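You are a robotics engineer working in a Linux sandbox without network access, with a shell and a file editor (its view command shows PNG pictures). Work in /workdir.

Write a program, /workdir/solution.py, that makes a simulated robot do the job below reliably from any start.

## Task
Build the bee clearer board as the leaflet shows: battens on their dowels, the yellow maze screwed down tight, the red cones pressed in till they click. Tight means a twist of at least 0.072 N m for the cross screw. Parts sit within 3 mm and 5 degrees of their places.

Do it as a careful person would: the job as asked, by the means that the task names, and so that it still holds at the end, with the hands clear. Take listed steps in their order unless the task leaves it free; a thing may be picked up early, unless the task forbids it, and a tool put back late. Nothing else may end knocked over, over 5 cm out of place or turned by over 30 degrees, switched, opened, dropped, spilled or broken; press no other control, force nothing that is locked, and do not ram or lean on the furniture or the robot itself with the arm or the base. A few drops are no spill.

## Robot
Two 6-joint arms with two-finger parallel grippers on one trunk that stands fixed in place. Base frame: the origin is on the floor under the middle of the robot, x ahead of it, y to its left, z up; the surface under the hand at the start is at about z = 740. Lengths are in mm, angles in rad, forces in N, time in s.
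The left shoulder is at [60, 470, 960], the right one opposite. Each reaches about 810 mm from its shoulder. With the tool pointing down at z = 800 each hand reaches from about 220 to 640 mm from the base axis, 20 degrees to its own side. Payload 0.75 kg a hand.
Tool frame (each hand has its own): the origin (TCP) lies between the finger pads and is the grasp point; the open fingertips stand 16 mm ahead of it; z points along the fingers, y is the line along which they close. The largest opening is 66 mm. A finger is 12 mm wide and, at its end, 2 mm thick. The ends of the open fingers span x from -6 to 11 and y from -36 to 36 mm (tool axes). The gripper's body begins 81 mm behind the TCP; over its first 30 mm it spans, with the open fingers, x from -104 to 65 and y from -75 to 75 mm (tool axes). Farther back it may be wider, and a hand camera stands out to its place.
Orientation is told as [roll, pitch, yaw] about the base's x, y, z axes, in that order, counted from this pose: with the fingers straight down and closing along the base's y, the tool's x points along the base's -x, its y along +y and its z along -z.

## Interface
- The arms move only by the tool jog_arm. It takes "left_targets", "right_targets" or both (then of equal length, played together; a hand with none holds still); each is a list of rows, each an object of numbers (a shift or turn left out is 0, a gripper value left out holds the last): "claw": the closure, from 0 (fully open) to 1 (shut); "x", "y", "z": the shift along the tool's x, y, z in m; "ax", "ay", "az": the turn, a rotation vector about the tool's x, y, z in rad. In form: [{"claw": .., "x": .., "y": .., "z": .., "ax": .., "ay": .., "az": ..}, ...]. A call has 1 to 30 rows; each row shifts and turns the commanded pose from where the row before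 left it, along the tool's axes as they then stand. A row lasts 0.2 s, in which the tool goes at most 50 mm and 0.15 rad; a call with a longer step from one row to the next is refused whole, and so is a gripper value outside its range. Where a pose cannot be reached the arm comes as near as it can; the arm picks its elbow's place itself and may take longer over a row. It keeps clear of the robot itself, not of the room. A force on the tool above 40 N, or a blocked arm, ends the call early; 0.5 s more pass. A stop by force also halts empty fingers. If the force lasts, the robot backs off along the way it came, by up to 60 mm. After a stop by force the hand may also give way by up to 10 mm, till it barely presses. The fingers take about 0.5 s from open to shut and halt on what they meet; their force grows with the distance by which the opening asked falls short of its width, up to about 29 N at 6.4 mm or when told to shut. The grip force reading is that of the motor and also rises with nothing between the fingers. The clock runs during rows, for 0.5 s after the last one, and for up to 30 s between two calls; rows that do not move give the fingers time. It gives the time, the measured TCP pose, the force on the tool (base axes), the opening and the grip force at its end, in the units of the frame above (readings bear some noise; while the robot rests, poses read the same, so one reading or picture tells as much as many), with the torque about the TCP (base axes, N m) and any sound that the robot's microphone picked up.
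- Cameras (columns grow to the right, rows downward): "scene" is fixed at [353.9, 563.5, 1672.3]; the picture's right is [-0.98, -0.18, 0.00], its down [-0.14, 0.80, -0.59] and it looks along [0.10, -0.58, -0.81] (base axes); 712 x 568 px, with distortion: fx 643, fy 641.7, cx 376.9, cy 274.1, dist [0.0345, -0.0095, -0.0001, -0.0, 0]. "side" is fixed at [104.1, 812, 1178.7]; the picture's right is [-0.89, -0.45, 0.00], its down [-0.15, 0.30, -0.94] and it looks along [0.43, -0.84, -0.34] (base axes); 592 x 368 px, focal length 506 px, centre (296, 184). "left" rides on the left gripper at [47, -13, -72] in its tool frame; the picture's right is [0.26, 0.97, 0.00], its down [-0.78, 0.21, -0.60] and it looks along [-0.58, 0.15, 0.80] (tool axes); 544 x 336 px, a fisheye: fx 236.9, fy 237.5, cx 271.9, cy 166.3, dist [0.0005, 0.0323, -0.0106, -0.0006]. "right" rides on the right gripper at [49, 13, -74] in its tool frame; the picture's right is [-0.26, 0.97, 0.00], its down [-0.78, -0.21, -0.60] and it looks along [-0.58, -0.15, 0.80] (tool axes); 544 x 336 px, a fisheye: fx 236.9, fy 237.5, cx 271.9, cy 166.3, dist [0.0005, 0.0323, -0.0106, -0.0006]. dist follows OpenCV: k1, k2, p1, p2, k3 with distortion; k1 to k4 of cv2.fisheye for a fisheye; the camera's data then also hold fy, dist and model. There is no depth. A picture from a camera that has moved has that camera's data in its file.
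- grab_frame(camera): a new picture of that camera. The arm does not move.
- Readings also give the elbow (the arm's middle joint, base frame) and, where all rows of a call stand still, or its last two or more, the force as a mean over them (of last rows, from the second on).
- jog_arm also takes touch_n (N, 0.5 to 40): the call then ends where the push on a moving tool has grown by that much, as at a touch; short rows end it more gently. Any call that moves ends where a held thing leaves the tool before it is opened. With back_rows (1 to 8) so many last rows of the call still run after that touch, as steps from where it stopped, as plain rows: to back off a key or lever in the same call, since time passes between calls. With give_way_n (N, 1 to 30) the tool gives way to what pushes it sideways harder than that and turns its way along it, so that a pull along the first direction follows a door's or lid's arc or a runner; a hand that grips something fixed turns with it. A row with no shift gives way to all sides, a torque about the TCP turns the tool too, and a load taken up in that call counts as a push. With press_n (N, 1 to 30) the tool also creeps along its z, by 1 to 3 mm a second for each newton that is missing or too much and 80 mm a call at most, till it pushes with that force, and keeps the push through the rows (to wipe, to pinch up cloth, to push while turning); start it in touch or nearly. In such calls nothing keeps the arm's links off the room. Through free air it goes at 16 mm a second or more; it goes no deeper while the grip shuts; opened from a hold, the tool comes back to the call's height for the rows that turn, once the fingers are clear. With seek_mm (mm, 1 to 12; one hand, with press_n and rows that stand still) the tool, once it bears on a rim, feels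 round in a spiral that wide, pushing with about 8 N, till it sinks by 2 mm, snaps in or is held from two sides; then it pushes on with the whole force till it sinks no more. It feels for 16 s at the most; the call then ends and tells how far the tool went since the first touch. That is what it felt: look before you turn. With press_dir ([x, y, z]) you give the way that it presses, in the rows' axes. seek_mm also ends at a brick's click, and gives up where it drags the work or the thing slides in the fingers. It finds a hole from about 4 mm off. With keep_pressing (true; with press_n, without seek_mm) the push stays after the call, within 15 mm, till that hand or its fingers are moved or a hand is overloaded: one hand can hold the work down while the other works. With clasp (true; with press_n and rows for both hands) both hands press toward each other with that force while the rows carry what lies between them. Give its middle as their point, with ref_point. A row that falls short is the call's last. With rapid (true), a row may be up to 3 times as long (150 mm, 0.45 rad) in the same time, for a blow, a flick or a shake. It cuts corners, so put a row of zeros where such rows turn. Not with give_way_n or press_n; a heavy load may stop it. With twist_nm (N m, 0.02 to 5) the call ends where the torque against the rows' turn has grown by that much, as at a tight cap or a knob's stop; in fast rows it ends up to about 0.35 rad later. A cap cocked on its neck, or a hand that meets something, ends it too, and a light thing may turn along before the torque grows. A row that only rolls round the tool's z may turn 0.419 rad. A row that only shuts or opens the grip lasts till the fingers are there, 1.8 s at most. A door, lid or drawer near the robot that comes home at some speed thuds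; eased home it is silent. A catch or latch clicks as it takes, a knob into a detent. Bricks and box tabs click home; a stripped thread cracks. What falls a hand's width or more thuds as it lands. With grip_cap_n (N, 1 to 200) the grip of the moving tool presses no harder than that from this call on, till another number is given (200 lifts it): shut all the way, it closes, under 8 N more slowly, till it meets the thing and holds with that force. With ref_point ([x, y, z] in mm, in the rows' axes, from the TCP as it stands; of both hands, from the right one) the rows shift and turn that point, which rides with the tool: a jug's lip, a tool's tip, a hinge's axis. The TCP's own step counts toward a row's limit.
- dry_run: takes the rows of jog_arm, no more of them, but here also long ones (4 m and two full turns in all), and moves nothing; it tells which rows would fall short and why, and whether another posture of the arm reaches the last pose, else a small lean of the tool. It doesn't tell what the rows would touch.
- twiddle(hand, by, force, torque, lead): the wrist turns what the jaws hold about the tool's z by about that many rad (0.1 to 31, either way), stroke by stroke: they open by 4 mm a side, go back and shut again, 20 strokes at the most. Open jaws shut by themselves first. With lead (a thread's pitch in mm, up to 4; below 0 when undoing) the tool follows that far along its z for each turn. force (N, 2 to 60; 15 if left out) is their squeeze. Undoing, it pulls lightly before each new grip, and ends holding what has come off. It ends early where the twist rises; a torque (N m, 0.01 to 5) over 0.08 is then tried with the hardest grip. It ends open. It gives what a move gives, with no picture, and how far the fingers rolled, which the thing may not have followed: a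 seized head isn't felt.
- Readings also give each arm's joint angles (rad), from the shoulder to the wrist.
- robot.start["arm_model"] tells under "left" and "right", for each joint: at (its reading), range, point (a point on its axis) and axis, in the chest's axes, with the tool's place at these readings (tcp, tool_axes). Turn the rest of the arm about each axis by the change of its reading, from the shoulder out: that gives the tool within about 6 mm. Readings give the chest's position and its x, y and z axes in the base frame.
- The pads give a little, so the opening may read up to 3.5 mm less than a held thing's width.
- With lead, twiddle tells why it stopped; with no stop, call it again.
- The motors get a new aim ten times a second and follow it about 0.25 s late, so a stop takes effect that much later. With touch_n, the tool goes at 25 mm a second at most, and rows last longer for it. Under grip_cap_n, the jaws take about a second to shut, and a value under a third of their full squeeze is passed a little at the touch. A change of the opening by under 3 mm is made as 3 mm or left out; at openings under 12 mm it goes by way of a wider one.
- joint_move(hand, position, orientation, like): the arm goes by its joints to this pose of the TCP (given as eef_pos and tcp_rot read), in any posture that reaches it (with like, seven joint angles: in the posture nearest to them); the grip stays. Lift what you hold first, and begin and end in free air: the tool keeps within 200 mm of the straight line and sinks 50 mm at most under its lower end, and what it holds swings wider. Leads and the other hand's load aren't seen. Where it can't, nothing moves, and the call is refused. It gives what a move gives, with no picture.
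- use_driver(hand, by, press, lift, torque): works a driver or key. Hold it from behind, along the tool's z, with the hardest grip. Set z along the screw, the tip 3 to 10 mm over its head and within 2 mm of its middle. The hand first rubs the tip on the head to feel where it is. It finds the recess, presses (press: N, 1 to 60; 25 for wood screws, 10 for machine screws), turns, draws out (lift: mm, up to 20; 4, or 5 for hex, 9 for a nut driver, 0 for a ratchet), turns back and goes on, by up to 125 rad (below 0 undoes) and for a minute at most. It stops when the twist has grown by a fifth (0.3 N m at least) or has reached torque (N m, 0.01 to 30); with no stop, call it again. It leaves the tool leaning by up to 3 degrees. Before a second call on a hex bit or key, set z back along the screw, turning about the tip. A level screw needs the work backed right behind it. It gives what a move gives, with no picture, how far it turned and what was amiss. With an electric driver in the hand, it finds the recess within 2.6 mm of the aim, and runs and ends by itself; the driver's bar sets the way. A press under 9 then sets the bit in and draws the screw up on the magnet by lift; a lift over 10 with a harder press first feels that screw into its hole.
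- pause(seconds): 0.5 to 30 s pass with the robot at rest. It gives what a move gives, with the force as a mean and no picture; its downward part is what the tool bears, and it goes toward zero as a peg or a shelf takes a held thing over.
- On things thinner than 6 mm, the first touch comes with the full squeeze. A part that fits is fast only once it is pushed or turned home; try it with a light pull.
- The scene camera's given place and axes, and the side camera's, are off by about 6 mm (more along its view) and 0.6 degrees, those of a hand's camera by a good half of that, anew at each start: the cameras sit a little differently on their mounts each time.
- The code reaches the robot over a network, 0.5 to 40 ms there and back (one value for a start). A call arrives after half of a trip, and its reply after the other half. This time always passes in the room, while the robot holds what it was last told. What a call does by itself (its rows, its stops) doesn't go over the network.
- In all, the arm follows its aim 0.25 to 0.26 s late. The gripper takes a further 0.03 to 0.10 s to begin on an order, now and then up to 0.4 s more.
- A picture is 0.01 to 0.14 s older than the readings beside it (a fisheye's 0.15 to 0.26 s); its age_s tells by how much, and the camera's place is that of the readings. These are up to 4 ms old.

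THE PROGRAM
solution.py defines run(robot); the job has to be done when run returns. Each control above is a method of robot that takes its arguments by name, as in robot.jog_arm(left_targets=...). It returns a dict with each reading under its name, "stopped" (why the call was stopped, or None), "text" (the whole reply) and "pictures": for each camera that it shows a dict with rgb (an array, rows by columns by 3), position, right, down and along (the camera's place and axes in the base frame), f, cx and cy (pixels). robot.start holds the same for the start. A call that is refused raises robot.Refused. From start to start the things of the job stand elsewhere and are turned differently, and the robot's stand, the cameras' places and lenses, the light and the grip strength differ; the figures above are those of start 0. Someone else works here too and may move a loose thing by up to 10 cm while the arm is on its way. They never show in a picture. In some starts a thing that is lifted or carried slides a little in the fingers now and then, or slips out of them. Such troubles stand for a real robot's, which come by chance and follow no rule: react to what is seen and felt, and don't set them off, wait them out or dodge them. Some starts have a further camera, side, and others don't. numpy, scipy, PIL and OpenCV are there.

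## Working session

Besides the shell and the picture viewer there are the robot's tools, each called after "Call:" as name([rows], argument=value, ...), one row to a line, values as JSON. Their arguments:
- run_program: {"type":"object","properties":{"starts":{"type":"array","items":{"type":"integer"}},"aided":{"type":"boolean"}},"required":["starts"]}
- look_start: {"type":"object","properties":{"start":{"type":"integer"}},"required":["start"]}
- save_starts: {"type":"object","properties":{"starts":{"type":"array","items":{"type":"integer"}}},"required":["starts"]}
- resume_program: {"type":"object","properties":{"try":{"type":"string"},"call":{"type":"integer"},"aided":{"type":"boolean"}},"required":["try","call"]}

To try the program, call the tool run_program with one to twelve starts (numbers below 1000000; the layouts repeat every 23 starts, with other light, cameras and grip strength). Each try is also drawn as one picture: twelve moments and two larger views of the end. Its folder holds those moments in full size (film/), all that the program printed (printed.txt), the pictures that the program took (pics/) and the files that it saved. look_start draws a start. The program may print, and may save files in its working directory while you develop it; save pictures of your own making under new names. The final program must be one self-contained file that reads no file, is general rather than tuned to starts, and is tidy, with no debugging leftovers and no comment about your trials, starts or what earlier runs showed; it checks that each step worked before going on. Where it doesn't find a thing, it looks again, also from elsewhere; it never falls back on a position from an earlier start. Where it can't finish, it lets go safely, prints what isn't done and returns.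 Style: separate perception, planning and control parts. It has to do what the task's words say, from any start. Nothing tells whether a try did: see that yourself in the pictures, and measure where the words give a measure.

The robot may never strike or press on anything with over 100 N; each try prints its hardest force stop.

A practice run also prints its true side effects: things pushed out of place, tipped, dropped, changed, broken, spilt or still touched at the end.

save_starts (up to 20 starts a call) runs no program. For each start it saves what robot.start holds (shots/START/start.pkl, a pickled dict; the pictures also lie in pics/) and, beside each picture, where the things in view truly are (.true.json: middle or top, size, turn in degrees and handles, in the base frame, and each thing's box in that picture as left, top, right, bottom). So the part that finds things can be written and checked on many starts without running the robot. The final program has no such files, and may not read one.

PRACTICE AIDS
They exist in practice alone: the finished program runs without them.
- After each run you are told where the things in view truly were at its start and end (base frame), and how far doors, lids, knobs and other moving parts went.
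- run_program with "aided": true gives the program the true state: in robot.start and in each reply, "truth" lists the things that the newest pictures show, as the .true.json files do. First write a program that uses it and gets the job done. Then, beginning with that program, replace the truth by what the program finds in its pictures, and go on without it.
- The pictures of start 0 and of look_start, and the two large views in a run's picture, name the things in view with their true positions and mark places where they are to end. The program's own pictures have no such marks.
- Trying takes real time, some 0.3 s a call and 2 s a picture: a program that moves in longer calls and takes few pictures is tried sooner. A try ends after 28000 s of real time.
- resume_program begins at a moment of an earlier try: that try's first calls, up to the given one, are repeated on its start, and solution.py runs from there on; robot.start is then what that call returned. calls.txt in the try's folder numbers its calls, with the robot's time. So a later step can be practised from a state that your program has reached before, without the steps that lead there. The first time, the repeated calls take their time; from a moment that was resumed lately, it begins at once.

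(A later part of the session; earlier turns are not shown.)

Call:
run_program(starts=[312,313,314,315,316,317,318,319,320,321,322,323])

```text
start 312: the program ran to its end; ended at 1800 s after 1129 calls; force stops 0; side effects: none; picture: runs/083_start312/film.png
truly, at the start (base frame, mm): clearer board middle [575.0, -118.0, 753.0], turned -89.0 degrees; long batten middle [365.0, -18.0, 749.0], turned -90.0 degrees; short batten middle [553.0, 179.0, 749.0], turned -1.0 degrees; long batten middle [413.0, -89.0, 749.0], turned 89.0 degrees; short batten middle [526.0, 233.0, 749.0], turned 1.0 degrees; escape maze middle [557.0, -454.0, 745.0], turned -8.0 degrees; escape cone middle [684.0, 280.0, 752.0], turned -101.0 degrees; escape cone middle [431.0, 322.0, 752.0], turned 148.0 degrees; escape cone middle [367.0, -512.0, 752.0], turned -47.0 degrees; escape cone middle [400.0, -386.0, 752.0], turned -18.0 degrees; cross screw middle [667.0, -458.0, 754.0], turned -90.0 degrees; cross screw middle [667.0, -502.0, 754.0], turned -90.0 degrees
truly, at the end (base frame, mm): clearer board middle [398.0, -100.0, 753.0], turned -90.0 degrees; long batten middle [494.0, -99.0, 758.0], turned -90.0 degrees; short batten middle [398.0, -350.0, 758.0], turned -180.0 degrees; long batten middle [303.0, -100.0, 758.0], turned 90.0 degrees; short batten middle [399.0, 151.0, 758.0], turned 0.0 degrees; escape maze middle [399.0, -100.0, 754.0], turned 90.0 degrees; escape cone middle [361.0, 70.0, 769.0], turned -63.0 degrees; escape cone middle [437.0, 70.0, 769.0], turned 89.0 degrees; escape cone middle [360.0, -270.0, 769.0], turned 79.0 degrees; escape cone middle [436.0, -270.0, 769.0], turned -80.0 degrees; cross screw middle [398.0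, -170.0, 753.0], turned 165.0 degrees; cross screw middle [398.0, -30.0, 753.0], turned 50.0 degrees; wing nut middle [476.0, 635.0, 862.0], turned -30.0 degrees; stubby screwdriver middle [495.0, -550.0, 756.0], turned 31.0 degrees; scrap tray middle [545.0, 450.0, 751.0], turned -90.0 degrees; roof board middle [505.0, 685.0, 845.0], turned -30.0 degrees
The board is built.

start 313: the program ran to its end; ended at 1569 s after 907 calls; force stops 0; side effects: none; picture: runs/083_start313/film.png
truly, at the start (base frame, mm): clearer board middle [547.0, -130.0, 753.0], turned -89.0 degrees; long batten middle [297.0, -135.0, 749.0], turned -90.0 degrees; short batten middle [531.0, 207.0, 749.0], turned 2.0 degrees; long batten middle [359.0, -81.0, 749.0], turned -94.0 degrees; short batten middle [529.0, 335.0, 749.0], turned 165.0 degrees; escape maze middle [512.0, -453.0, 745.0], turned 1.0 degrees; escape cone middle [369.0, 309.0, 752.0], turned 135.0 degrees; escape cone middle [277.0, 189.0, 752.0], turned -138.0 degrees; escape cone middle [541.0, -565.0, 752.0], turned -79.0 degrees; escape cone middle [358.0, -461.0, 752.0], turned -67.0 degrees; stubby screwdriver middle [443.0, -532.0, 756.0], turned -16.0 degrees; leaflet middle [778.0, -269.0, 873.0], turned -91.0 degrees
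truly, at the end (base frame, mm): clearer board middle [385.0, -123.0, 753.0], turned -90.0 degrees; long batten middle [480.0, -122.0, 758.0], turned -90.0 degrees; short batten middle [384.0, 127.0, 758.0], turned 0.0 degrees; long batten middle [290.0, -123.0, 758.0], turned -90.0 degrees; short batten middle [386.0, -373.0, 758.0], turned 0.0 degrees; escape maze middle [385.0, -123.0, 754.0], turned 91.0 degrees; escape cone middle [422.0, 47.0, 769.0], turned 156.0 degrees; escape cone middle [346.0, 47.0, 769.0], turned 116.0 degrees; escape cone middle [424.0, -293.0, 769.0], turned 146.0 degrees; escape cone middle [348.0, -293.0, 769.0], turned -69.0 degrees; cross screw middle [386.0, -193.0, 753.0], turned -10.0 degrees; cross screw middle [385.0, -53.0, 753.0], turned -45.0 degrees; stubby screwdriver middle [443.0, -532.0, 756.0], turned -16.0 degrees; wing nut middle [426.0, 635.0, 862.0], turned -30.0 degrees; scrap tray middle [495.0, 450.0, 751.0], turned -90.0 degrees; roof board middle [455.0, 685.0, 845.0], turned -30.0 degrees
Mishap: the cone is not seen where it was.
The board is built.

start 314: the program ran to its end; ended at 1341 s after 765 calls; force stops 0; side effects: none; picture: runs/083_start314/film.png
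truly, at the start (base frame, mm): clearer board middle [634.0, -95.0, 753.0], turned -91.0 degrees; long batten middle [391.0, -50.0, 749.0], turned -94.0 degrees; short batten middle [645.0, 314.0, 749.0], turned 8.0 degrees; long batten middle [450.0, -85.0, 749.0], turned -90.0 degrees; short batten middle [625.0, 198.0, 749.0], turned 2.0 degrees; escape maze middle [507.0, -415.0, 745.0], turned -11.0 degrees; escape cone middle [422.0, 303.0, 752.0], turned 156.0 degrees; escape cone middle [398.0, 383.0, 752.0], turned -74.0 degrees; escape cone middle [378.0, -457.0, 752.0], turned 44.0 degrees; escape cone middle [488.0, -542.0, 752.0], turned -114.0 degrees
truly, at the end (base frame, mm): clearer board middle [431.0, -30.0, 753.0], turned -93.0 degrees; long batten middle [526.0, -34.0, 758.0], turned -93.0 degrees; short batten middle [420.0, -280.0, 758.0], turned 177.0 degrees; long batten middle [336.0, -26.0, 758.0], turned -93.0 degrees; short batten middle [442.0, 220.0, 758.0], turned -3.0 degrees; escape maze middle [431.0, -30.0, 754.0], turned 87.0 degrees; escape cone middle [477.0, 138.0, 769.0], turned 83.0 degrees; escape cone middle [401.0, 141.0, 769.0], turned 120.0 degrees; escape cone middle [461.0, -202.0, 769.0], turned 39.0 degrees; escape cone middle [386.0, -198.0, 769.0], turned 86.0 degrees; cross screw middle [428.0, -100.0, 753.0], turned 29.0 degrees; cross screw middle [434.0, 40.0, 753.0], turned -62.0 degrees; stubby screwdriver middle [584.0, -509.0, 756.0], turned 14.0 degrees; scrap tray middle [595.0, 500.0, 751.0], turned -90.0 degrees; roof board middle [555.0, 735.0, 845.0], turned -30.0 degrees; nest board middle [555.0, 735.0, 829.0], turned -30.0 degrees
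The board is built.

start 315: the program ran to its end; ended at 1727 s after 983 calls; force stops 0; side effects: none; picture: runs/083_start315/film.png
truly, at the start (base frame, mm): clearer board middle [539.0, -126.0, 753.0], turned -92.0 degrees; long batten middle [283.0, -146.0, 749.0], turned -91.0 degrees; short batten middle [545.0, 183.0, 749.0], turned 3.0 degrees; long batten middle [351.0, -59.0, 749.0], turned -91.0 degrees; short batten middle [526.0, 243.0, 749.0], turned -1.0 degrees; escape maze middle [749.0, -454.0, 745.0], turned -82.0 degrees; escape cone middle [544.0, 312.0, 752.0], turned -76.0 degrees; escape cone middle [319.0, 365.0, 752.0], turned 102.0 degrees; escape cone middle [521.0, -567.0, 752.0], turned -126.0 degrees; escape cone middle [295.0, -551.0, 752.0], turned -122.0 degrees; stubby screwdriver middle [477.0, -459.0, 756.0], turned -24.0 degrees; leaflet middle [796.0, -104.0, 873.0], turned -86.0 degrees
truly, at the end (base frame, mm): clearer board middle [397.0, -109.0, 753.0], turned -90.0 degrees; long batten middle [492.0, -108.0, 758.0], turned -90.0 degrees; short batten middle [395.0, 141.0, 758.0], turned 0.0 degrees; long batten middle [302.0, -109.0, 758.0], turned -90.0 degrees; short batten middle [398.0, -359.0, 758.0], turned -180.0 degrees; escape maze middle [397.0, -109.0, 754.0], turned -90.0 degrees; escape cone middle [434.0, 61.0, 769.0], turned 97.0 degrees; escape cone middle [358.0, 61.0, 769.0], turned -49.0 degrees; escape cone middle [360.0, -279.0, 769.0], turned 153.0 degrees; escape cone middle [436.0, -279.0, 769.0], turned -124.0 degrees; cross screw middle [397.0, -179.0, 753.0], turned -72.0 degrees; cross screw middle [397.0, -39.0, 753.0], turned -162.0 degrees; stubby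 screwdriver middle [477.0, -459.0, 756.0], turned -24.0 degrees; wing nut middle [426.0, 635.0, 862.0], turned -30.0 degrees; scrap tray middle [495.0, 450.0, 751.0], turned -90.0 degrees; roof board middle [455.0, 685.0, 845.0], turned -30.0 degrees
Mishap: the screw block is not seen where it was.
Mishap: the screw block is not seen where it was.
Mishap: the screw block is not seen where it was.
The board is built.

start 316: the program ran to its end; ended at 1872 s after 1031 calls; force stops 0; side effects: none; picture: runs/083_start316/film.png
truly, at the start (base frame, mm): clearer board middle [610.0, -84.0, 753.0], turned -93.0 degrees; long batten middle [404.0, -16.0, 749.0], turned -88.0 degrees; short batten middle [563.0, 226.0, 749.0], turned -4.0 degrees; long batten middle [450.0, -85.0, 749.0], turned -90.0 degrees; short batten middle [627.0, 282.0, 749.0], turned -3.0 degrees; escape maze middle [543.0, -413.0, 745.0], turned 5.0 degrees; escape cone middle [491.0, 373.0, 752.0], turned 104.0 degrees; escape cone middle [609.0, 355.0, 752.0], turned 16.0 degrees; escape cone middle [404.0, -397.0, 752.0], turned -156.0 degrees; escape cone middle [406.0, -476.0, 752.0], turned -155.0 degrees
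truly, at the end (base frame, mm): clearer board middle [434.0, -5.0, 753.0], turned -89.0 degrees; long batten middle [529.0, -3.0, 758.0], turned -89.0 degrees; short batten middle [430.0, 245.0, 758.0], turned 1.0 degrees; long batten middle [339.0, -6.0, 758.0], turned -89.0 degrees; short batten middle [438.0, -255.0, 758.0], turned -179.0 degrees; escape maze middle [434.0, -4.0, 754.0], turned 91.0 degrees; escape cone middle [393.0, 165.0, 769.0], turned -136.0 degrees; escape cone middle [469.0, 166.0, 769.0], turned -138.0 degrees; escape cone middle [474.0, -174.0, 769.0], turned -78.0 degrees; escape cone middle [398.0, -175.0, 769.0], turned 58.0 degrees; cross screw middle [435.0, -75.0, 753.0], turned 25.0 degrees; stubby screwdriver middle [524.0, -507.0, 756.0], turned -17.0 degrees; scrap tray middle [595.0, 500.0, 751.0], turned -90.0 degrees
Mishap: the maze is not seen where it was.
Mishap: no cone can be taken where it lies.
Mishap: no cone can be taken where it lies.
Mishap: no cone can be taken where it lies.
The board is built.

start 317: the program ran to its end; ended at 1453 s after 842 calls; force stops 0; side effects: none; picture: runs/083_start317/film.png
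truly, at the start (base frame, mm): clearer board middle [591.0, -100.0, 753.0], turned -90.0 degrees; long batten middle [393.0, -90.0, 749.0], turned -92.0 degrees; short batten middle [483.0, 221.0, 749.0], turned -179.0 degrees; long batten middle [446.0, -105.0, 749.0], turned -91.0 degrees; short batten middle [683.0, 296.0, 749.0], turned 18.0 degrees; escape maze middle [543.0, -427.0, 745.0], turned -6.0 degrees; escape cone middle [519.0, 359.0, 752.0], turned -133.0 degrees; escape cone middle [433.0, 312.0, 752.0], turned -42.0 degrees; escape cone middle [410.0, -408.0, 752.0], turned -151.0 degrees; escape cone middle [390.0, -480.0, 752.0], turned 88.0 degrees; stubby screwdriver middle [666.0, -513.0, 756.0], turned -5.0 degrees
truly, at the end (base frame, mm): clearer board middle [440.0, -9.0, 753.0], turned -90.0 degrees; long batten middle [535.0, -9.0, 758.0], turned -90.0 degrees; short batten middle [440.0, 241.0, 758.0], turned 180.0 degrees; long batten middle [346.0, -9.0, 758.0], turned -90.0 degrees; short batten middle [441.0, -259.0, 758.0], turned -180.0 degrees; escape maze middle [441.0, -9.0, 754.0], turned 90.0 degrees; escape cone middle [403.0, 161.0, 769.0], turned 133.0 degrees; escape cone middle [479.0, 161.0, 769.0], turned -116.0 degrees; escape cone middle [402.0, -179.0, 769.0], turned 7.0 degrees; escape cone middle [478.0, -179.0, 769.0], turned 22.0 degrees; cross screw middle [440.0, -79.0, 753.0], turned -152.0 degrees; cross screw middle [441.0, 61.0, 753.0], turned 21.0 degrees; wing nut middle [526.0, 685.0, 862.0], turned -30.0 degrees; scrap tray middle [595.0, 500.0, 751.0], turned -90.0 degrees; stubby screwdriver middle [666.0, -513.0, 756.0], turned -5.0 degrees; roof board middle [555.0, 735.0, 845.0], turned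 -30.0 degrees
Mishap: stopped in row 16 (left hand): the held thing left the tool; the commanded pose is now the measured one.
The board is built.

start 318: the program ran to its end; ended at 1646 s after 1002 calls; force stops 0; side effects: none; picture: runs/083_start318/film.png
truly, at the start (base frame, mm): clearer board middle [557.0, -132.0, 753.0], turned -96.0 degrees; long batten middle [333.0, -101.0, 749.0], turned -88.0 degrees; short batten middle [566.0, 177.0, 749.0], turned -5.0 degrees; long batten middle [383.0, -176.0, 749.0], turned -89.0 degrees; short batten middle [706.0, 252.0, 749.0], turned -168.0 degrees; escape maze middle [544.0, -447.0, 745.0], turned -178.0 degrees; escape cone middle [396.0, 320.0, 752.0], turned 156.0 degrees; escape cone middle [356.0, 204.0, 752.0], turned -42.0 degrees; escape cone middle [546.0, -586.0, 752.0], turned 139.0 degrees; escape cone middle [371.0, -556.0, 752.0], turned -160.0 degrees; stubby screwdriver middle [517.0, -531.0, 756.0], turned 0.0 degrees
truly, at the end (base frame, mm): clearer board middle [409.0, -105.0, 753.0], turned -90.0 degrees; long batten middle [504.0, -106.0, 758.0], turned -90.0 degrees; short batten middle [411.0, 145.0, 758.0], turned 0.0 degrees; long batten middle [314.0, -105.0, 758.0], turned -90.0 degrees; short batten middle [408.0, -355.0, 758.0], turned 0.0 degrees; escape maze middle [410.0, -105.0, 754.0], turned -90.0 degrees; escape cone middle [448.0, 65.0, 769.0], turned -167.0 degrees; escape cone middle [372.0, 65.0, 769.0], turned 115.0 degrees; escape cone middle [370.0, -275.0, 769.0], turned -94.0 degrees; escape cone middle [446.0, -275.0, 769.0], turned -17.0 degrees; cross screw middle [409.0, -175.0, 753.0], turned -170.0 degrees; cross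 screw middle [410.0, -35.0, 753.0], turned -117.0 degrees; wing nut middle [476.0, 635.0, 862.0], turned -30.0 degrees; stubby screwdriver middle [517.0, -531.0, 756.0], turned 0.0 degrees; scrap tray middle [545.0, 450.0, 751.0], turned -90.0 degrees; roof board middle [505.0, 685.0, 845.0], turned -30.0 degrees
The board is built.

start 319: the program ran to its end; ended at 1454 s after 843 calls; force stops 0; side effects: none; picture: runs/083_start319/film.png
truly, at the start (base frame, mm): clearer board middle [636.0, -79.0, 753.0], turned -92.0 degrees; long batten middle [391.0, -107.0, 749.0], turned -87.0 degrees; short batten middle [614.0, 237.0, 749.0], turned 7.0 degrees; long batten middle [458.0, 31.0, 749.0], turned -90.0 degrees; short batten middle [630.0, 374.0, 749.0], turned 20.0 degrees; escape maze middle [601.0, -420.0, 745.0], turned 1.0 degrees; escape cone middle [395.0, 263.0, 752.0], turned 74.0 degrees; escape cone middle [439.0, 425.0, 752.0], turned -96.0 degrees; escape cone middle [431.0, -439.0, 752.0], turned -31.0 degrees; escape cone middle [435.0, -526.0, 752.0], turned -97.0 degrees
truly, at the end (base frame, mm): clearer board middle [434.0, -22.0, 753.0], turned -92.0 degrees; long batten middle [528.0, -26.0, 758.0], turned -92.0 degrees; short batten middle [442.0, 227.0, 758.0], turned -2.0 degrees; long batten middle [339.0, -19.0, 758.0], turned -92.0 degrees; short batten middle [425.0, -272.0, 758.0], turned 178.0 degrees; escape maze middle [434.0, -22.0, 754.0], turned 88.0 degrees; escape cone middle [401.0, 149.0, 769.0], turned 5.0 degrees; escape cone middle [477.0, 146.0, 769.0], turned -32.0 degrees; escape cone middle [466.0, -193.0, 769.0], turned 68.0 degrees; escape cone middle [390.0, -191.0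, 769.0], turned 32.0 degrees; cross screw middle [431.0, -92.0, 753.0], turned -170.0 degrees; cross screw middle [436.0, 48.0, 753.0], turned -64.0 degrees; scrap tray middle [595.0, 500.0, 751.0], turned -90.0 degrees; stubby screwdriver middle [633.0, -493.0, 756.0], turned -1.0 degrees; roof board middle [555.0, 735.0, 845.0], turned -30.0 degrees; nest block foot middle [555.0, 735.0, 804.0], turned -30.0 degrees
The board is built.

start 320: the program ran to its end; ended at 1432 s after 805 calls; force stops 0; side effects: none; picture: runs/083_start320/film.png
truly, at the start (base frame, mm): clearer board middle [640.0, -91.0, 753.0], turned -91.0 degrees; long batten middle [393.0, -99.0, 749.0], turned -89.0 degrees; short batten middle [674.0, 237.0, 749.0], turned -18.0 degrees; long batten middle [475.0, -68.0, 749.0], turned -92.0 degrees; short batten middle [653.0, 331.0, 749.0], turned -6.0 degrees; escape maze middle [611.0, -412.0, 745.0], turned -10.0 degrees; escape cone middle [425.0, 392.0, 752.0], turned -170.0 degrees; escape cone middle [423.0, 292.0, 752.0], turned 132.0 degrees; escape cone middle [401.0, -450.0, 752.0], turned -94.0 degrees; escape cone middle [393.0, -519.0, 752.0], turned 151.0 degrees; stubby screwdriver middle [537.0, -501.0, 756.0], turned 16.0 degrees
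truly, at the end (base frame, mm): clearer board middle [443.0, -40.0, 753.0], turned -90.0 degrees; long batten middle [538.0, -39.0, 758.0], turned -90.0 degrees; short batten middle [443.0, 211.0, 758.0], turned 0.0 degrees; long batten middle [348.0, -40.0, 758.0], turned -90.0 degrees; short batten middle [444.0, -290.0, 758.0], turned -180.0 degrees; escape maze middle [443.0, -40.0, 754.0], turned 90.0 degrees; escape cone middle [405.0, 130.0, 769.0], turned -134.0 degrees; escape cone middle [481.0, 130.0, 769.0], turned 174.0 degrees; escape cone middle [481.0, -210.0, 769.0], turned 58.0 degrees; escape cone middle [405.0, -210.0, 769.0], turned -108.0 degrees; cross screw middle [443.0, -110.0, 753.0], turned -155.0 degrees; cross screw middle [443.0, 30.0, 753.0], turned -79.0 degrees; stubby screwdriver middle [537.0, -501.0, 756.0], turned 16.0 degrees; wing nut middle [526.0, 685.0, 862.0], turned -30.0 degrees; scrap tray middle [595.0, 500.0, 751.0], turned -90.0 degrees; roof board middle [555.0, 735.0, 845.0], turned -30.0 degrees
The board is built.

start 321: the program ran to its end; ended at 1524 s after 903 calls; force stops 0; side effects: none; picture: runs/083_start321/film.png
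truly, at the start (base frame, mm): clearer board middle [571.0, -150.0, 753.0], turned -89.0 degrees; long batten middle [360.0, -133.0, 749.0], turned -91.0 degrees; short batten middle [654.0, 334.0, 749.0], turned -167.0 degrees; long batten middle [416.0, -82.0, 749.0], turned -93.0 degrees; short batten middle [704.0, 208.0, 749.0], turned -22.0 degrees; escape maze middle [536.0, -474.0, 745.0], turned 9.0 degrees; escape cone middle [360.0, 281.0, 752.0], turned 153.0 degrees; escape cone middle [455.0, 251.0, 752.0], turned 107.0 degrees; escape cone middle [432.0, -588.0, 752.0], turned 143.0 degrees; escape cone middle [346.0, -512.0, 752.0], turned 168.0 degrees; stubby screwdriver middle [601.0, -550.0, 756.0], turned 0.0 degrees
truly, at the end (base frame, mm): clearer board middle [386.0, -107.0, 753.0], turned -89.0 degrees; long batten middle [481.0, -106.0, 758.0], turned -89.0 degrees; short batten middle [390.0, -357.0, 758.0], turned 1.0 degrees; long batten middle [291.0, -108.0, 758.0], turned -89.0 degrees; short batten middle [383.0, 143.0, 758.0], turned 1.0 degrees; escape maze middle [386.0, -108.0, 754.0], turned 91.0 degrees; escape cone middle [346.0, 62.0, 769.0], turned -17.0 degrees; escape cone middle [422.0, 63.0, 769.0], turned 50.0 degrees; escape cone middle [426.0, -277.0, 769.0], turned 62.0 degrees; escape cone middle [350.0, -278.0, 769.0], turned -3.0 degrees; cross screw middle [387.0, -177.0, 753.0], turned -2.0 degrees; cross screw middle [385.0, -37.0, 753.0], turned 132.0 degrees; wing nut middle [476.0, 635.0, 862.0], turned -30.0 degrees; scrap tray middle [545.0, 450.0, 751.0], turned -90.0 degrees; roof board middle [505.0, 685.0, 845.0], turned -30.0 degrees; nest board middle [505.0, 685.0, 829.0], turned -30.0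 degrees
The board is built.

start 322: the program ran to its end; ended at 1507 s after 864 calls; force stops 0; side effects: none; picture: runs/083_start322/film.png
truly, at the start (base frame, mm): clearer board middle [553.0, -136.0, 753.0], turned -91.0 degrees; long batten middle [347.0, -143.0, 749.0], turned -86.0 degrees; short batten middle [579.0, 189.0, 749.0], turned -12.0 degrees; long batten middle [403.0, -122.0, 749.0], turned -91.0 degrees; short batten middle [655.0, 297.0, 749.0], turned -173.0 degrees; escape maze middle [557.0, -447.0, 745.0], turned -1.0 degrees; escape cone middle [334.0, 197.0, 752.0], turned 156.0 degrees; escape cone middle [452.0, 293.0, 752.0], turned 133.0 degrees; escape cone middle [408.0, -451.0, 752.0], turned -42.0 degrees; escape cone middle [350.0, -531.0, 752.0], turned -74.0 degrees; cross screw middle [667.0, -458.0, 754.0], turned -90.0 degrees; cross screw middle [667.0, -502.0, 754.0], turned -90.0 degrees; stubby screwdriver middle [524.0, -548.0, 756.0], turned 31.0 degrees
truly, at the end (base frame, mm): clearer board middle [388.0, -118.0, 753.0], turned -92.0 degrees; long batten middle [483.0, -120.0, 758.0], turned -92.0 degrees; short batten middle [394.0, 132.0, 758.0], turned -2.0 degrees; long batten middle [293.0, -115.0, 758.0], turned -92.0 degrees; short batten middle [381.0, -368.0, 758.0], turned -2.0 degrees; escape maze middle [388.0, -118.0, 754.0], turned 89.0 degrees; escape cone middle [354.0, 53.0, 769.0], turned 88.0 degrees; escape cone middle [430.0, 51.0, 769.0], turned 136.0 degrees; escape cone middle [421.0, -289.0, 769.0], turned 141.0 degrees; escape cone middle [345.0, -287.0, 769.0], turned 15.0 degrees; cross screw middle [386.0, -188.0, 753.0], turned -180.0 degrees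; cross screw middle [390.0, -48.0, 753.0], turned -87.0 degrees; wing nut middle [476.0, 635.0, 862.0], turned -30.0 degrees; scrap tray middle [545.0, 450.0, 751.0], turned -90.0 degrees; stubby screwdriver middle [524.0, -548.0, 756.0], turned 31.0 degrees; roof board middle [505.0, 685.0, 845.0], turned -30.0 degrees
Mishap: the cone is not seen where it was.
Mishap: the cone is not seen where it was.
The board is built.

start 323: the program ran to its end; ended at 1440 s after 834 calls; force stops 0; side effects: none; picture: runs/083_start323/film.png
truly, at the start (base frame, mm): clearer board middle [529.0, -199.0, 753.0], turned -90.0 degrees; long batten middle [285.0, -198.0, 749.0], turned -89.0 degrees; short batten middle [518.0, 97.0, 749.0], turned -3.0 degrees; long batten middle [363.0, -132.0, 749.0], turned -92.0 degrees; short batten middle [394.0, 252.0, 749.0], turned 13.0 degrees; escape maze middle [490.0, -505.0, 745.0], turned 0.0 degrees; escape cone middle [407.0, 174.0, 752.0], turned -38.0 degrees; escape cone middle [284.0, 114.0, 752.0], turned 133.0 degrees; escape cone middle [288.0, -565.0, 752.0], turned -94.0 degrees; escape cone middle [355.0, -526.0, 752.0], turned -176.0 degrees; stubby screwdriver middle [492.0, -575.0, 756.0], turned -4.0 degrees
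truly, at the end (base frame, mm): clearer board middle [391.0, -115.0, 753.0], turned -90.0 degrees; long batten middle [486.0, -116.0, 758.0], turned -90.0 degrees; short batten middle [389.0, -365.0, 758.0], turned 180.0 degrees; long batten middle [296.0, -115.0, 758.0], turned -90.0 degrees; short batten middle [393.0, 135.0, 758.0], turned 0.0 degrees; escape maze middle [391.0, -115.0, 754.0], turned 90.0 degrees; escape cone middle [430.0, 54.0, 769.0], turned -180.0 degrees; escape cone middle [354.0, 55.0, 769.0], turned 137.0 degrees; escape cone middle [428.0, -286.0, 769.0], turned 84.0 degrees; escape cone middle [352.0, -285.0, 769.0], turned -43.0 degrees; cross screw middle [390.0, -185.0, 753.0], turned -101.0 degrees; cross screw middle [391.0, -45.0, 753.0], turned -99.0 degrees; wing nut middle [426.0, 585.0, 862.0], turned -30.0 degrees; scrap tray middle [495.0, 400.0, 751.0], turned -90.0 degrees; roof board middle [455.0, 635.0, 845.0], turned -30.0 degrees; nest board middle [455.0, 635.0, 829.0], turned -30.0 degrees
The board is built.
```

View /workdir/runs/083_start316/film.png

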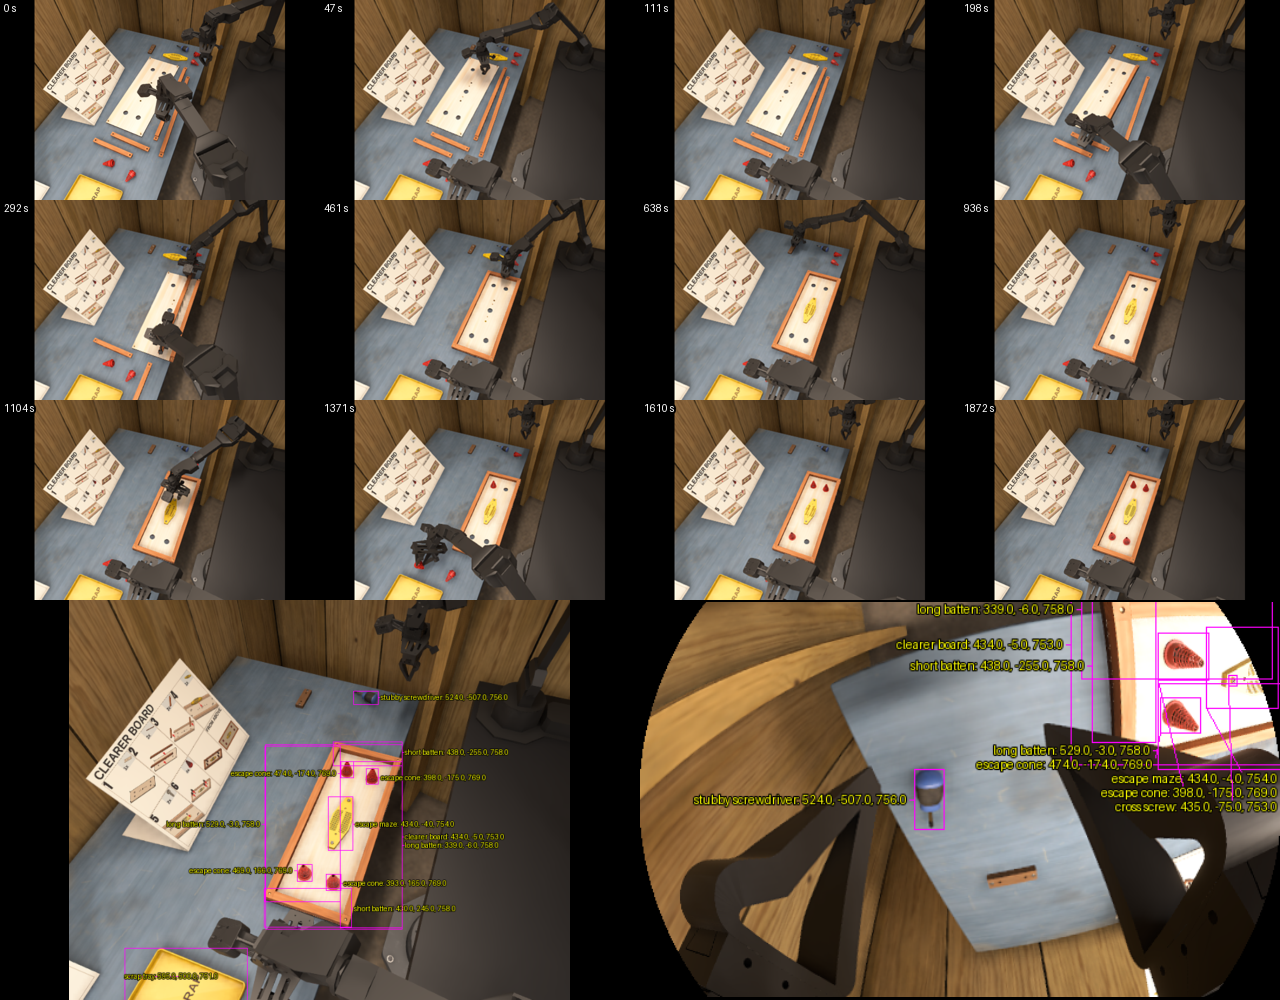

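```bash
cd /workdir && cp solution.py dev/good_083.py; ls runs/083_start316 runs/083_start316/film; ls runs/083_start316/pics | wc -l; ls runs/083_start316/pics | tail -20; tail -20 runs/083_start316/calls.txt | cut -c1-200
```

```text
runs/083_start316:
calls.txt
film
film.png
pics
printed.txt
solution.py

runs/083_start316/film:
00_0s.png
01_47s.png
02_111s.png
03_198s.png
04_292s.png
05_461s.png
06_638s.png
07_936s.png
08_1104s.png
09_1371s.png
10_1610s.png
11_1872s.png
382
981_right.json
981_right.png
983_scene.json
983_scene.png
985_left.json
985_left.png
987_left.json
987_left.png
989_left.json
989_left.png
991_left.json
991_left.png
993_left.json
993_left.png
995_left.json
995_left.png
997_left.json
997_left.png
999_left.json
999_left.png
1012 1838.5 s jog_arm
1013 1839.4 s jog_arm
1014 1840.3 s jog_arm
1015 1841.7 s jog_arm
1016 1842.8 s jog_arm
1017 1844.2 s jog_arm
1018 1845.5 s jog_arm
1019 1846.5 s jog_arm
1020 1848.0 s jog_arm
1021 1849.5 s jog_arm
1022 1853.0 s jog_arm
1023 1853.0 s grab_frame
1024 1857.4 s jog_arm
1025 1857.5 s grab_frame
1026 1861.0 s jog_arm
1027 1863.9 s jog_arm
1028 1863.9 s grab_frame
1029 1868.2 s jog_arm
1030 1868.2 s grab_frame
1031 1871.9 s jog_arm
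```

```bash
cd /workdir && ls runs/083_start316/pics | grep png | sort -n | tail -8; grep -c . runs/083_start316/calls.txt; python - <<'E'
import re
L=[l.split() for l in open('/workdir/runs/083_start316/calls.txt')]
print(L[:3])
E
ls runs/083_start316/pics | grep png | sort -n | awk -F_ '$1>380 && $1<720' | tr '\n' ' '
```

```text
1051_left.png
1058_left.png
1065_left.png
1067_left.png
1082_left.png
1085_left.png
1088_right.png
1090_right.png
1031
[['1', '3.0', 's', 'jog_arm'], ['2', '4.7', 's', 'jog_arm'], ['3', '4.8', 's', 'grab_frame']]
406_right.png 420_right.png 443_right.png 445_right.png 463_left.png 491_left.png 515_left.png 534_left.png 543_left.png 560_left.png 576_left.png 592_left.png 605_right.png 626_right.png 649_right.png 670_right.png 687_right.png 704_right.png 
```

```bash
cd /workdir && cat src/90_job.py
```

```text
# ======================================================================================
# The job
# ======================================================================================

class Job:
    """Fills the slots in the leaflet's order, and looks round anew after each mishap."""

    SETBACKS, STEPS = 10, 150

    def __init__(self, robot):
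        self.rig, self.room = Rig(robot), Room()
        self.sight = Sight(self.rig, self.room)
        self.hands = Hands(self.rig, self.room, self.sight)
        self.screwing, self.survey = Screwing(self.hands), Survey(self.hands)
        self.arms, self.board = list(self.rig.arms.values()), self.sight.board
        self.planner = Planner(self.arms, self.room, self.board)
        self.place, self.tight, self.rakes = None, [], 0
        self.setbacks = collections.Counter()       # mishaps by the number of slots that were done before them
        self.mishaps = 0  # DEV
        self.surveyed = self.inspected = False

    def run(self):
        for _ in range(self.STEPS):
            checkpoint(self)  # DEV
            try:
                if not self.step():
                    break
            except Mishap as mishap:
                print(f"Mishap: {mishap}.")
                note("MISHAP", mishap)  # DEV
                self.mishaps += 1  # DEV
                if not self.recover():
                    break
        with contextlib.suppress(Mishap):
            self.hands.make_room_for([])
        undone = [slot.name for slot in SLOTS if not self.done(slot)]
        print("Not done: " + ", ".join(undone) + "." if undone else "The board is built.")

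    def recover(self):
        """Frees the hands after a mishap. Tells whether it is still worth going on."""
        self.hands.let_go()
        self.surveyed, stage = False, sum(map(self.done, SLOTS))
        self.setbacks[stage] += 1
        if self.setbacks[stage] % 4 == 3:
            self.survey.distrust_calibration()
        return self.setbacks[stage] <= self.SETBACKS

    def occupant(self, slot):
        return next((part for part in self.room.of(slot.shape) if part.seat is not None
                     and norm(part.seat[:3, 3] - slot.seats[0][:3, 3]) < 1), None)

    def done(self, slot):
        part = self.occupant(slot)
        return part is not None and (slot.shape is not SCREW or part in self.tight)

    def loose(self, shape):
        return [part for part in self.room.of(shape) if part.seat is None]

    def step(self):
        """Does the next thing that is to be done. Tells whether there was one."""
        pending = [slot for slot in SLOTS if not self.done(slot)]
        if not self.surveyed:
            self.survey.look_round()
            self.recognise_seated()
            self.surveyed = True
        elif not pending:
            if self.inspected:
                return False
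            self.inspect()
        elif pending[0] is not SLOTS[0] and not self.board_is_in_place():
            self.bring_board()
        else:
            self.work_on([slot for slot in pending if slot.shape is pending[0].shape])
        return True

    def board_is_in_place(self):
        return self.place is not None and norm(self.board.frame[:3, 3] - self.place[:3, 3]) < 25

    def work_on(self, slots):
        """Takes the nearest loose part a step towards one of these alike slots."""
        shape = slots[0].shape
        empty = [slot for slot in slots if self.occupant(slot) is None][:1 if shape is LONG else None]
        if not empty:
            screw = self.occupant(slots[0])
            self.screwing.drive(screw)
            self.tight.append(screw)
            return
        if not self.loose(shape):
            raise Mishap(f"no {shape.name} is to be found")
        pairs = sorted(itertools.product(self.loose(shape), empty), key=lambda pair: norm(
            pair[0].frame[:2, 3] - (self.board.frame @ pair[1].seats[0])[:2, 3]))
        if not any(self.advance(part, slot) for part, slot in pairs):
            raise Mishap(f"no {shape.name} can be taken where it lies")

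    def advance(self, part, slot):
        """Fits a part, or moves it to where that is easier. Tells whether there was a way."""
        note("WORK", slot.name, part.frame[:3, 3])  # DEV
        if part.shape is CONE and is_lying(part.frame):
            return self.shift(part, self.planner.righting(part, slot))
        move = direct = self.planner.fitting(part, slot)
        if (part.shape is not SCREW or is_lying(part.frame)) and (direct is None or direct.cost > 2 * Planner.EASY):
            move = cheapest([direct, self.planner.relay(part, slot)])
        hard = move is None or move.cost > 2 * Planner.EASY + 6 * self.rakes
        if part.shape in (SHORT, MAZE) and hard and self.rake(part):
            return True
        if move is None or move is not direct:
            return self.shift(part, move)
        note("fit", [arm.hand for arm in move.grips], move.cost, [np.degrees(tilt_of(DOWN @ (part.frame @ grip.tool)[:3, :3])) for grip in move.grips.values()])  # DEV
        self.hands.take(part, move.grips)
        self.fit(part, min(slot.seats, key=lambda seat: np.abs(self.board.frame @ seat - move.target).sum()))
        return True

    def rake(self, part):
        """Swings an end of a part nearer. Tells whether there was a way."""
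        stroke = self.planner.raking(part)
        if stroke is None:
            return False
        self.hands.rake(part, *stroke)
        self.rakes, self.surveyed = self.rakes + 1, False
        return True

    def shift(self, part, move):
        """Carries out a move to a resting place. Tells whether there was one."""
        if move is None:
            return False
        note("shift", part.shape.name, [arm.hand for arm in move.grips], move.cost, move.target[:3, 3], np.degrees(tilt_of(move.target)))  # DEV
        self.hands.take(part, move.grips)
        self.hands.put_down(move.target)
        return True

    def bring_board(self):
        """Takes a step towards pulling the board within reach, since its far side is not."""
        place = self.planner.working_place()
        way = self.planner.board_way(place)
        intruders = [thing for thing in self.planner.intruders(way) if thing.shape in (LONG, SHORT, MAZE, CONE)]
        part = min(intruders, key=lambda thing: thing.shape is LONG, default=None)
        if part is None:
            batten = self.occupant(SLOTS[0])
            move = self.planner.two_handed(batten, place @ batten.seat)
            if move is None:
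                raise Mishap("the board is out of reach")
            self.hands.pull_board(batten, move.grips, place)
            self.place = place
        elif not self.shift(part, self.planner.ride(part) if part.shape is LONG else self.planner.clearing(part, way)):
            raise Mishap(f"the {part.shape.name} cannot be taken out of the board's way")

    def fit(self, part, seat):
        """Puts the held part onto its seat, and checks that it sits there."""
        if part.shape is SCREW:
            self.screwing.insert(seat)
            return
        if part.shape is SHORT:
            self.hands.lap_in(seat)
        else:
            self.hands.mate(seat, {LONG: Board.DOWEL_HEIGHT, MAZE: Board.PEG_HEIGHT, CONE: Cone.COLLAR}[part.shape])
        self.hands.release()
        if part.shape is CONE:
            part.seat = part.local = seat
        elif not self.sits(part, seat):
            raise Mishap(f"the {part.shape.name} does not sit on its seat")

    def sits(self, part, seat):
        """Looks whether a part is on a seat, and notes it as fitted or as loose.

        A view hides a shift along its line of sight, so a short batten is seen both along and across.
        """
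        holes, found = apply(self.board.frame @ seat, part.shape.holes), part.frame
        part.carrier, part.seat, part.local = self.board, seat, seat
        looks = [(point, (0.9, -0.5, 0)) for point in (holes if part.shape is LONG else [holes.mean(0)])]
        if part.shape is SHORT:
            looks.append((0.85 * holes[holes[:, 0].argmin()] + 0.15 * holes[holes[:, 0].argmax()], (-0.5, -0.9, -0.2)))
        for point, turns in looks:
            misses = (self._miss_of_seat(part, point, turn) for turn in turns)
            if next((miss for miss in misses if miss is not None), np.inf) > 2.0:
                part.seat, part.frame = None, found
                return False
        return True

    def _miss_of_seat(self, part, point, turn):
        """How far a part lies off its seat near a point, or None if this view does not tell."""
        arm = min(self.arms, key=lambda arm: norm(arm.shoulder - point))
        tool = looking_at(arm, point, 175, turn * np.sign(arm.shoulder[1]), deg(24))
        if tool is None or self.room.hand_gap(tool, Fingers.WIDEST) < 5:
            return None
        self.hands.make_room_for([arm])
        self.hands.travel(arm, tool, Fingers.WIDEST)
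        try:
            misses = self.sight.off_seat(arm, self.rig.look(arm), part, part.seat)
        except Mishap:
            return None
        near = norm(apply(part.frame, part.shape.holes) - point) < 130
        note("sits", part.shape.name, misses[near])  # DEV
        return misses[near].max()

    def recognise_seated(self):
        """Counts battens and the maze as fitted where they are found on their seats."""
        for slot in SLOTS:
            for part, seat in itertools.product(self.loose(slot.shape), slot.seats):
                points = [np.sort(apply(frame, slot.shape.holes), 0) for frame in (part.frame, self.board.frame @ seat)]
                if (slot.shape in (LONG, SHORT, MAZE) and self.occupant(slot) is None
                        and np.abs(points[0] - points[1])[:, :2].max() < 10):
                    self.sits(part, seat)

    def inspect(self):
        """Checks that the short battens, which lie loose on top, have stayed down during the later steps."""
        for part in [self.occupant(slot) for slot in SLOTS if slot.shape is SHORT]:
            if not self.sits(part, part.seat):
                raise Mishap("a short batten has left its seat")
        self.inspected = True


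def run(robot):
    Job(robot).run()
```

```bash
cd /workdir && python - <<'E'
from PIL import Image
import glob,os
d='runs/083_start316/pics/'
fs=sorted([f for f in os.listdir(d) if f.endswith('png')],key=lambda f:int(f.split('_')[0]))
print(len(fs)); print(' '.join(f[:-4] for f in fs[60:]))
E
```

```text
191
198_right 213_left 217_right 220_left 230_left 250_left 253_left 255_left 261_left 269_right 279_right 295_right 297_right 299_right 305_left 308_left 310_left 312_left 314_left 316_left 319_right 321_right 323_right 325_right 328_right 330_right 333_right 344_right 346_right 360_right 363_right 374_right 377_right 406_right 420_right 443_right 445_right 463_left 491_left 515_left 534_left 543_left 560_left 576_left 592_left 605_right 626_right 649_right 670_right 687_right 704_right 720_right 730_left 739_left 746_right 755_right 761_right 773_right 779_right 786_right 788_right 801_left 809_left 816_left 825_left 832_left 840_left 842_left 860_right 870_right 877_right 885_right 891_right 899_right 901_right 921_left 923_left 925_left 927_left 929_left 931_left 934_right 936_right 938_right 940_right 942_right 944_right 950_left 952_left 954_left 956_left 958_left 960_left 963_right 965_right 967_right 969_right 971_right 973_right 978_left 981_right 983_scene 985_left 987_left 989_left 991_left 993_left 995_left 997_left 999_left 1001_left 1004_right 1006_right 1008_right 1010_right 1012_right 1014_right 1016_right 1018_right 1020_right 1023_left 1036_left 1043_left 1051_left 1058_left 1065_left 1067_left 1082_left 1085_left 1088_right 1090_right
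```

```bash
cd /workdir && cat mont.py; p=runs/083_start316/pics; python mont.py a 2 1.2 $p/592_left.png $p/720_right.png $p/1082_left.png $p/1085_left.png $p/1088_right.png $p/1090_right.png; ls v | head
```

```text
import sys,cv2,numpy as np
def mont(files,out,cols=3,scale=1.0):
    ims=[cv2.imread(f) if isinstance(f,str) else f for f in files]
    ims=[cv2.resize(i,None,fx=scale,fy=scale,interpolation=cv2.INTER_CUBIC if scale>1 else cv2.INTER_AREA) for i in ims]
    h=max(i.shape[0] for i in ims);w=max(i.shape[1] for i in ims)
    rows=(len(ims)+cols-1)//cols
    M=np.zeros((rows*h,cols*w,3),np.uint8)
    for k,i in enumerate(ims):
        M[(k//cols)*h:(k//cols)*h+i.shape[0],(k%cols)*w:(k%cols)*w+i.shape[1]]=i
        if isinstance(files[k],str): cv2.putText(M,files[k][-28:],((k%cols)*w+3,(k//cols)*h+12),0,0.42,(0,255,255),1)
    cv2.imwrite(out,M)
if __name__=='__main__':
    mont(sys.argv[4:],sys.argv[1],int(sys.argv[2]),float(sys.argv[3]))
a.png
b.png
c.pngTraceback (most recent call last):
  File "/workdir/mont.py", line 13, in <module>
    mont(sys.argv[4:],sys.argv[1],int(sys.argv[2]),float(sys.argv[3]))
    ~~~~^^^^^^^^^^^^^^^^^^^^^^^^^^^^^^^^^^^^^^^^^^^^^^^^^^^^^^^^^^^^^^
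  File "/workdir/mont.py", line 11, in mont
    cv2.imwrite(out,M)
    ~~~~~~~~~~~^^^^^^^
cv2.error: OpenCV(4.12.0) /io/opencv/modules/imgcodecs/src/loadsave.cpp:1051: error: (-2:Unspecified error) could not find a writer for the specified extension in function 'imwrite_'
```

```bash
cd /workdir && p=runs/083_start316/pics; python mont.py v/a.png 2 1.2 $p/592_left.png $p/720_right.png $p/1082_left.png $p/1085_left.png $p/1088_right.png $p/1090_right.png
```

```text
(no output)
```

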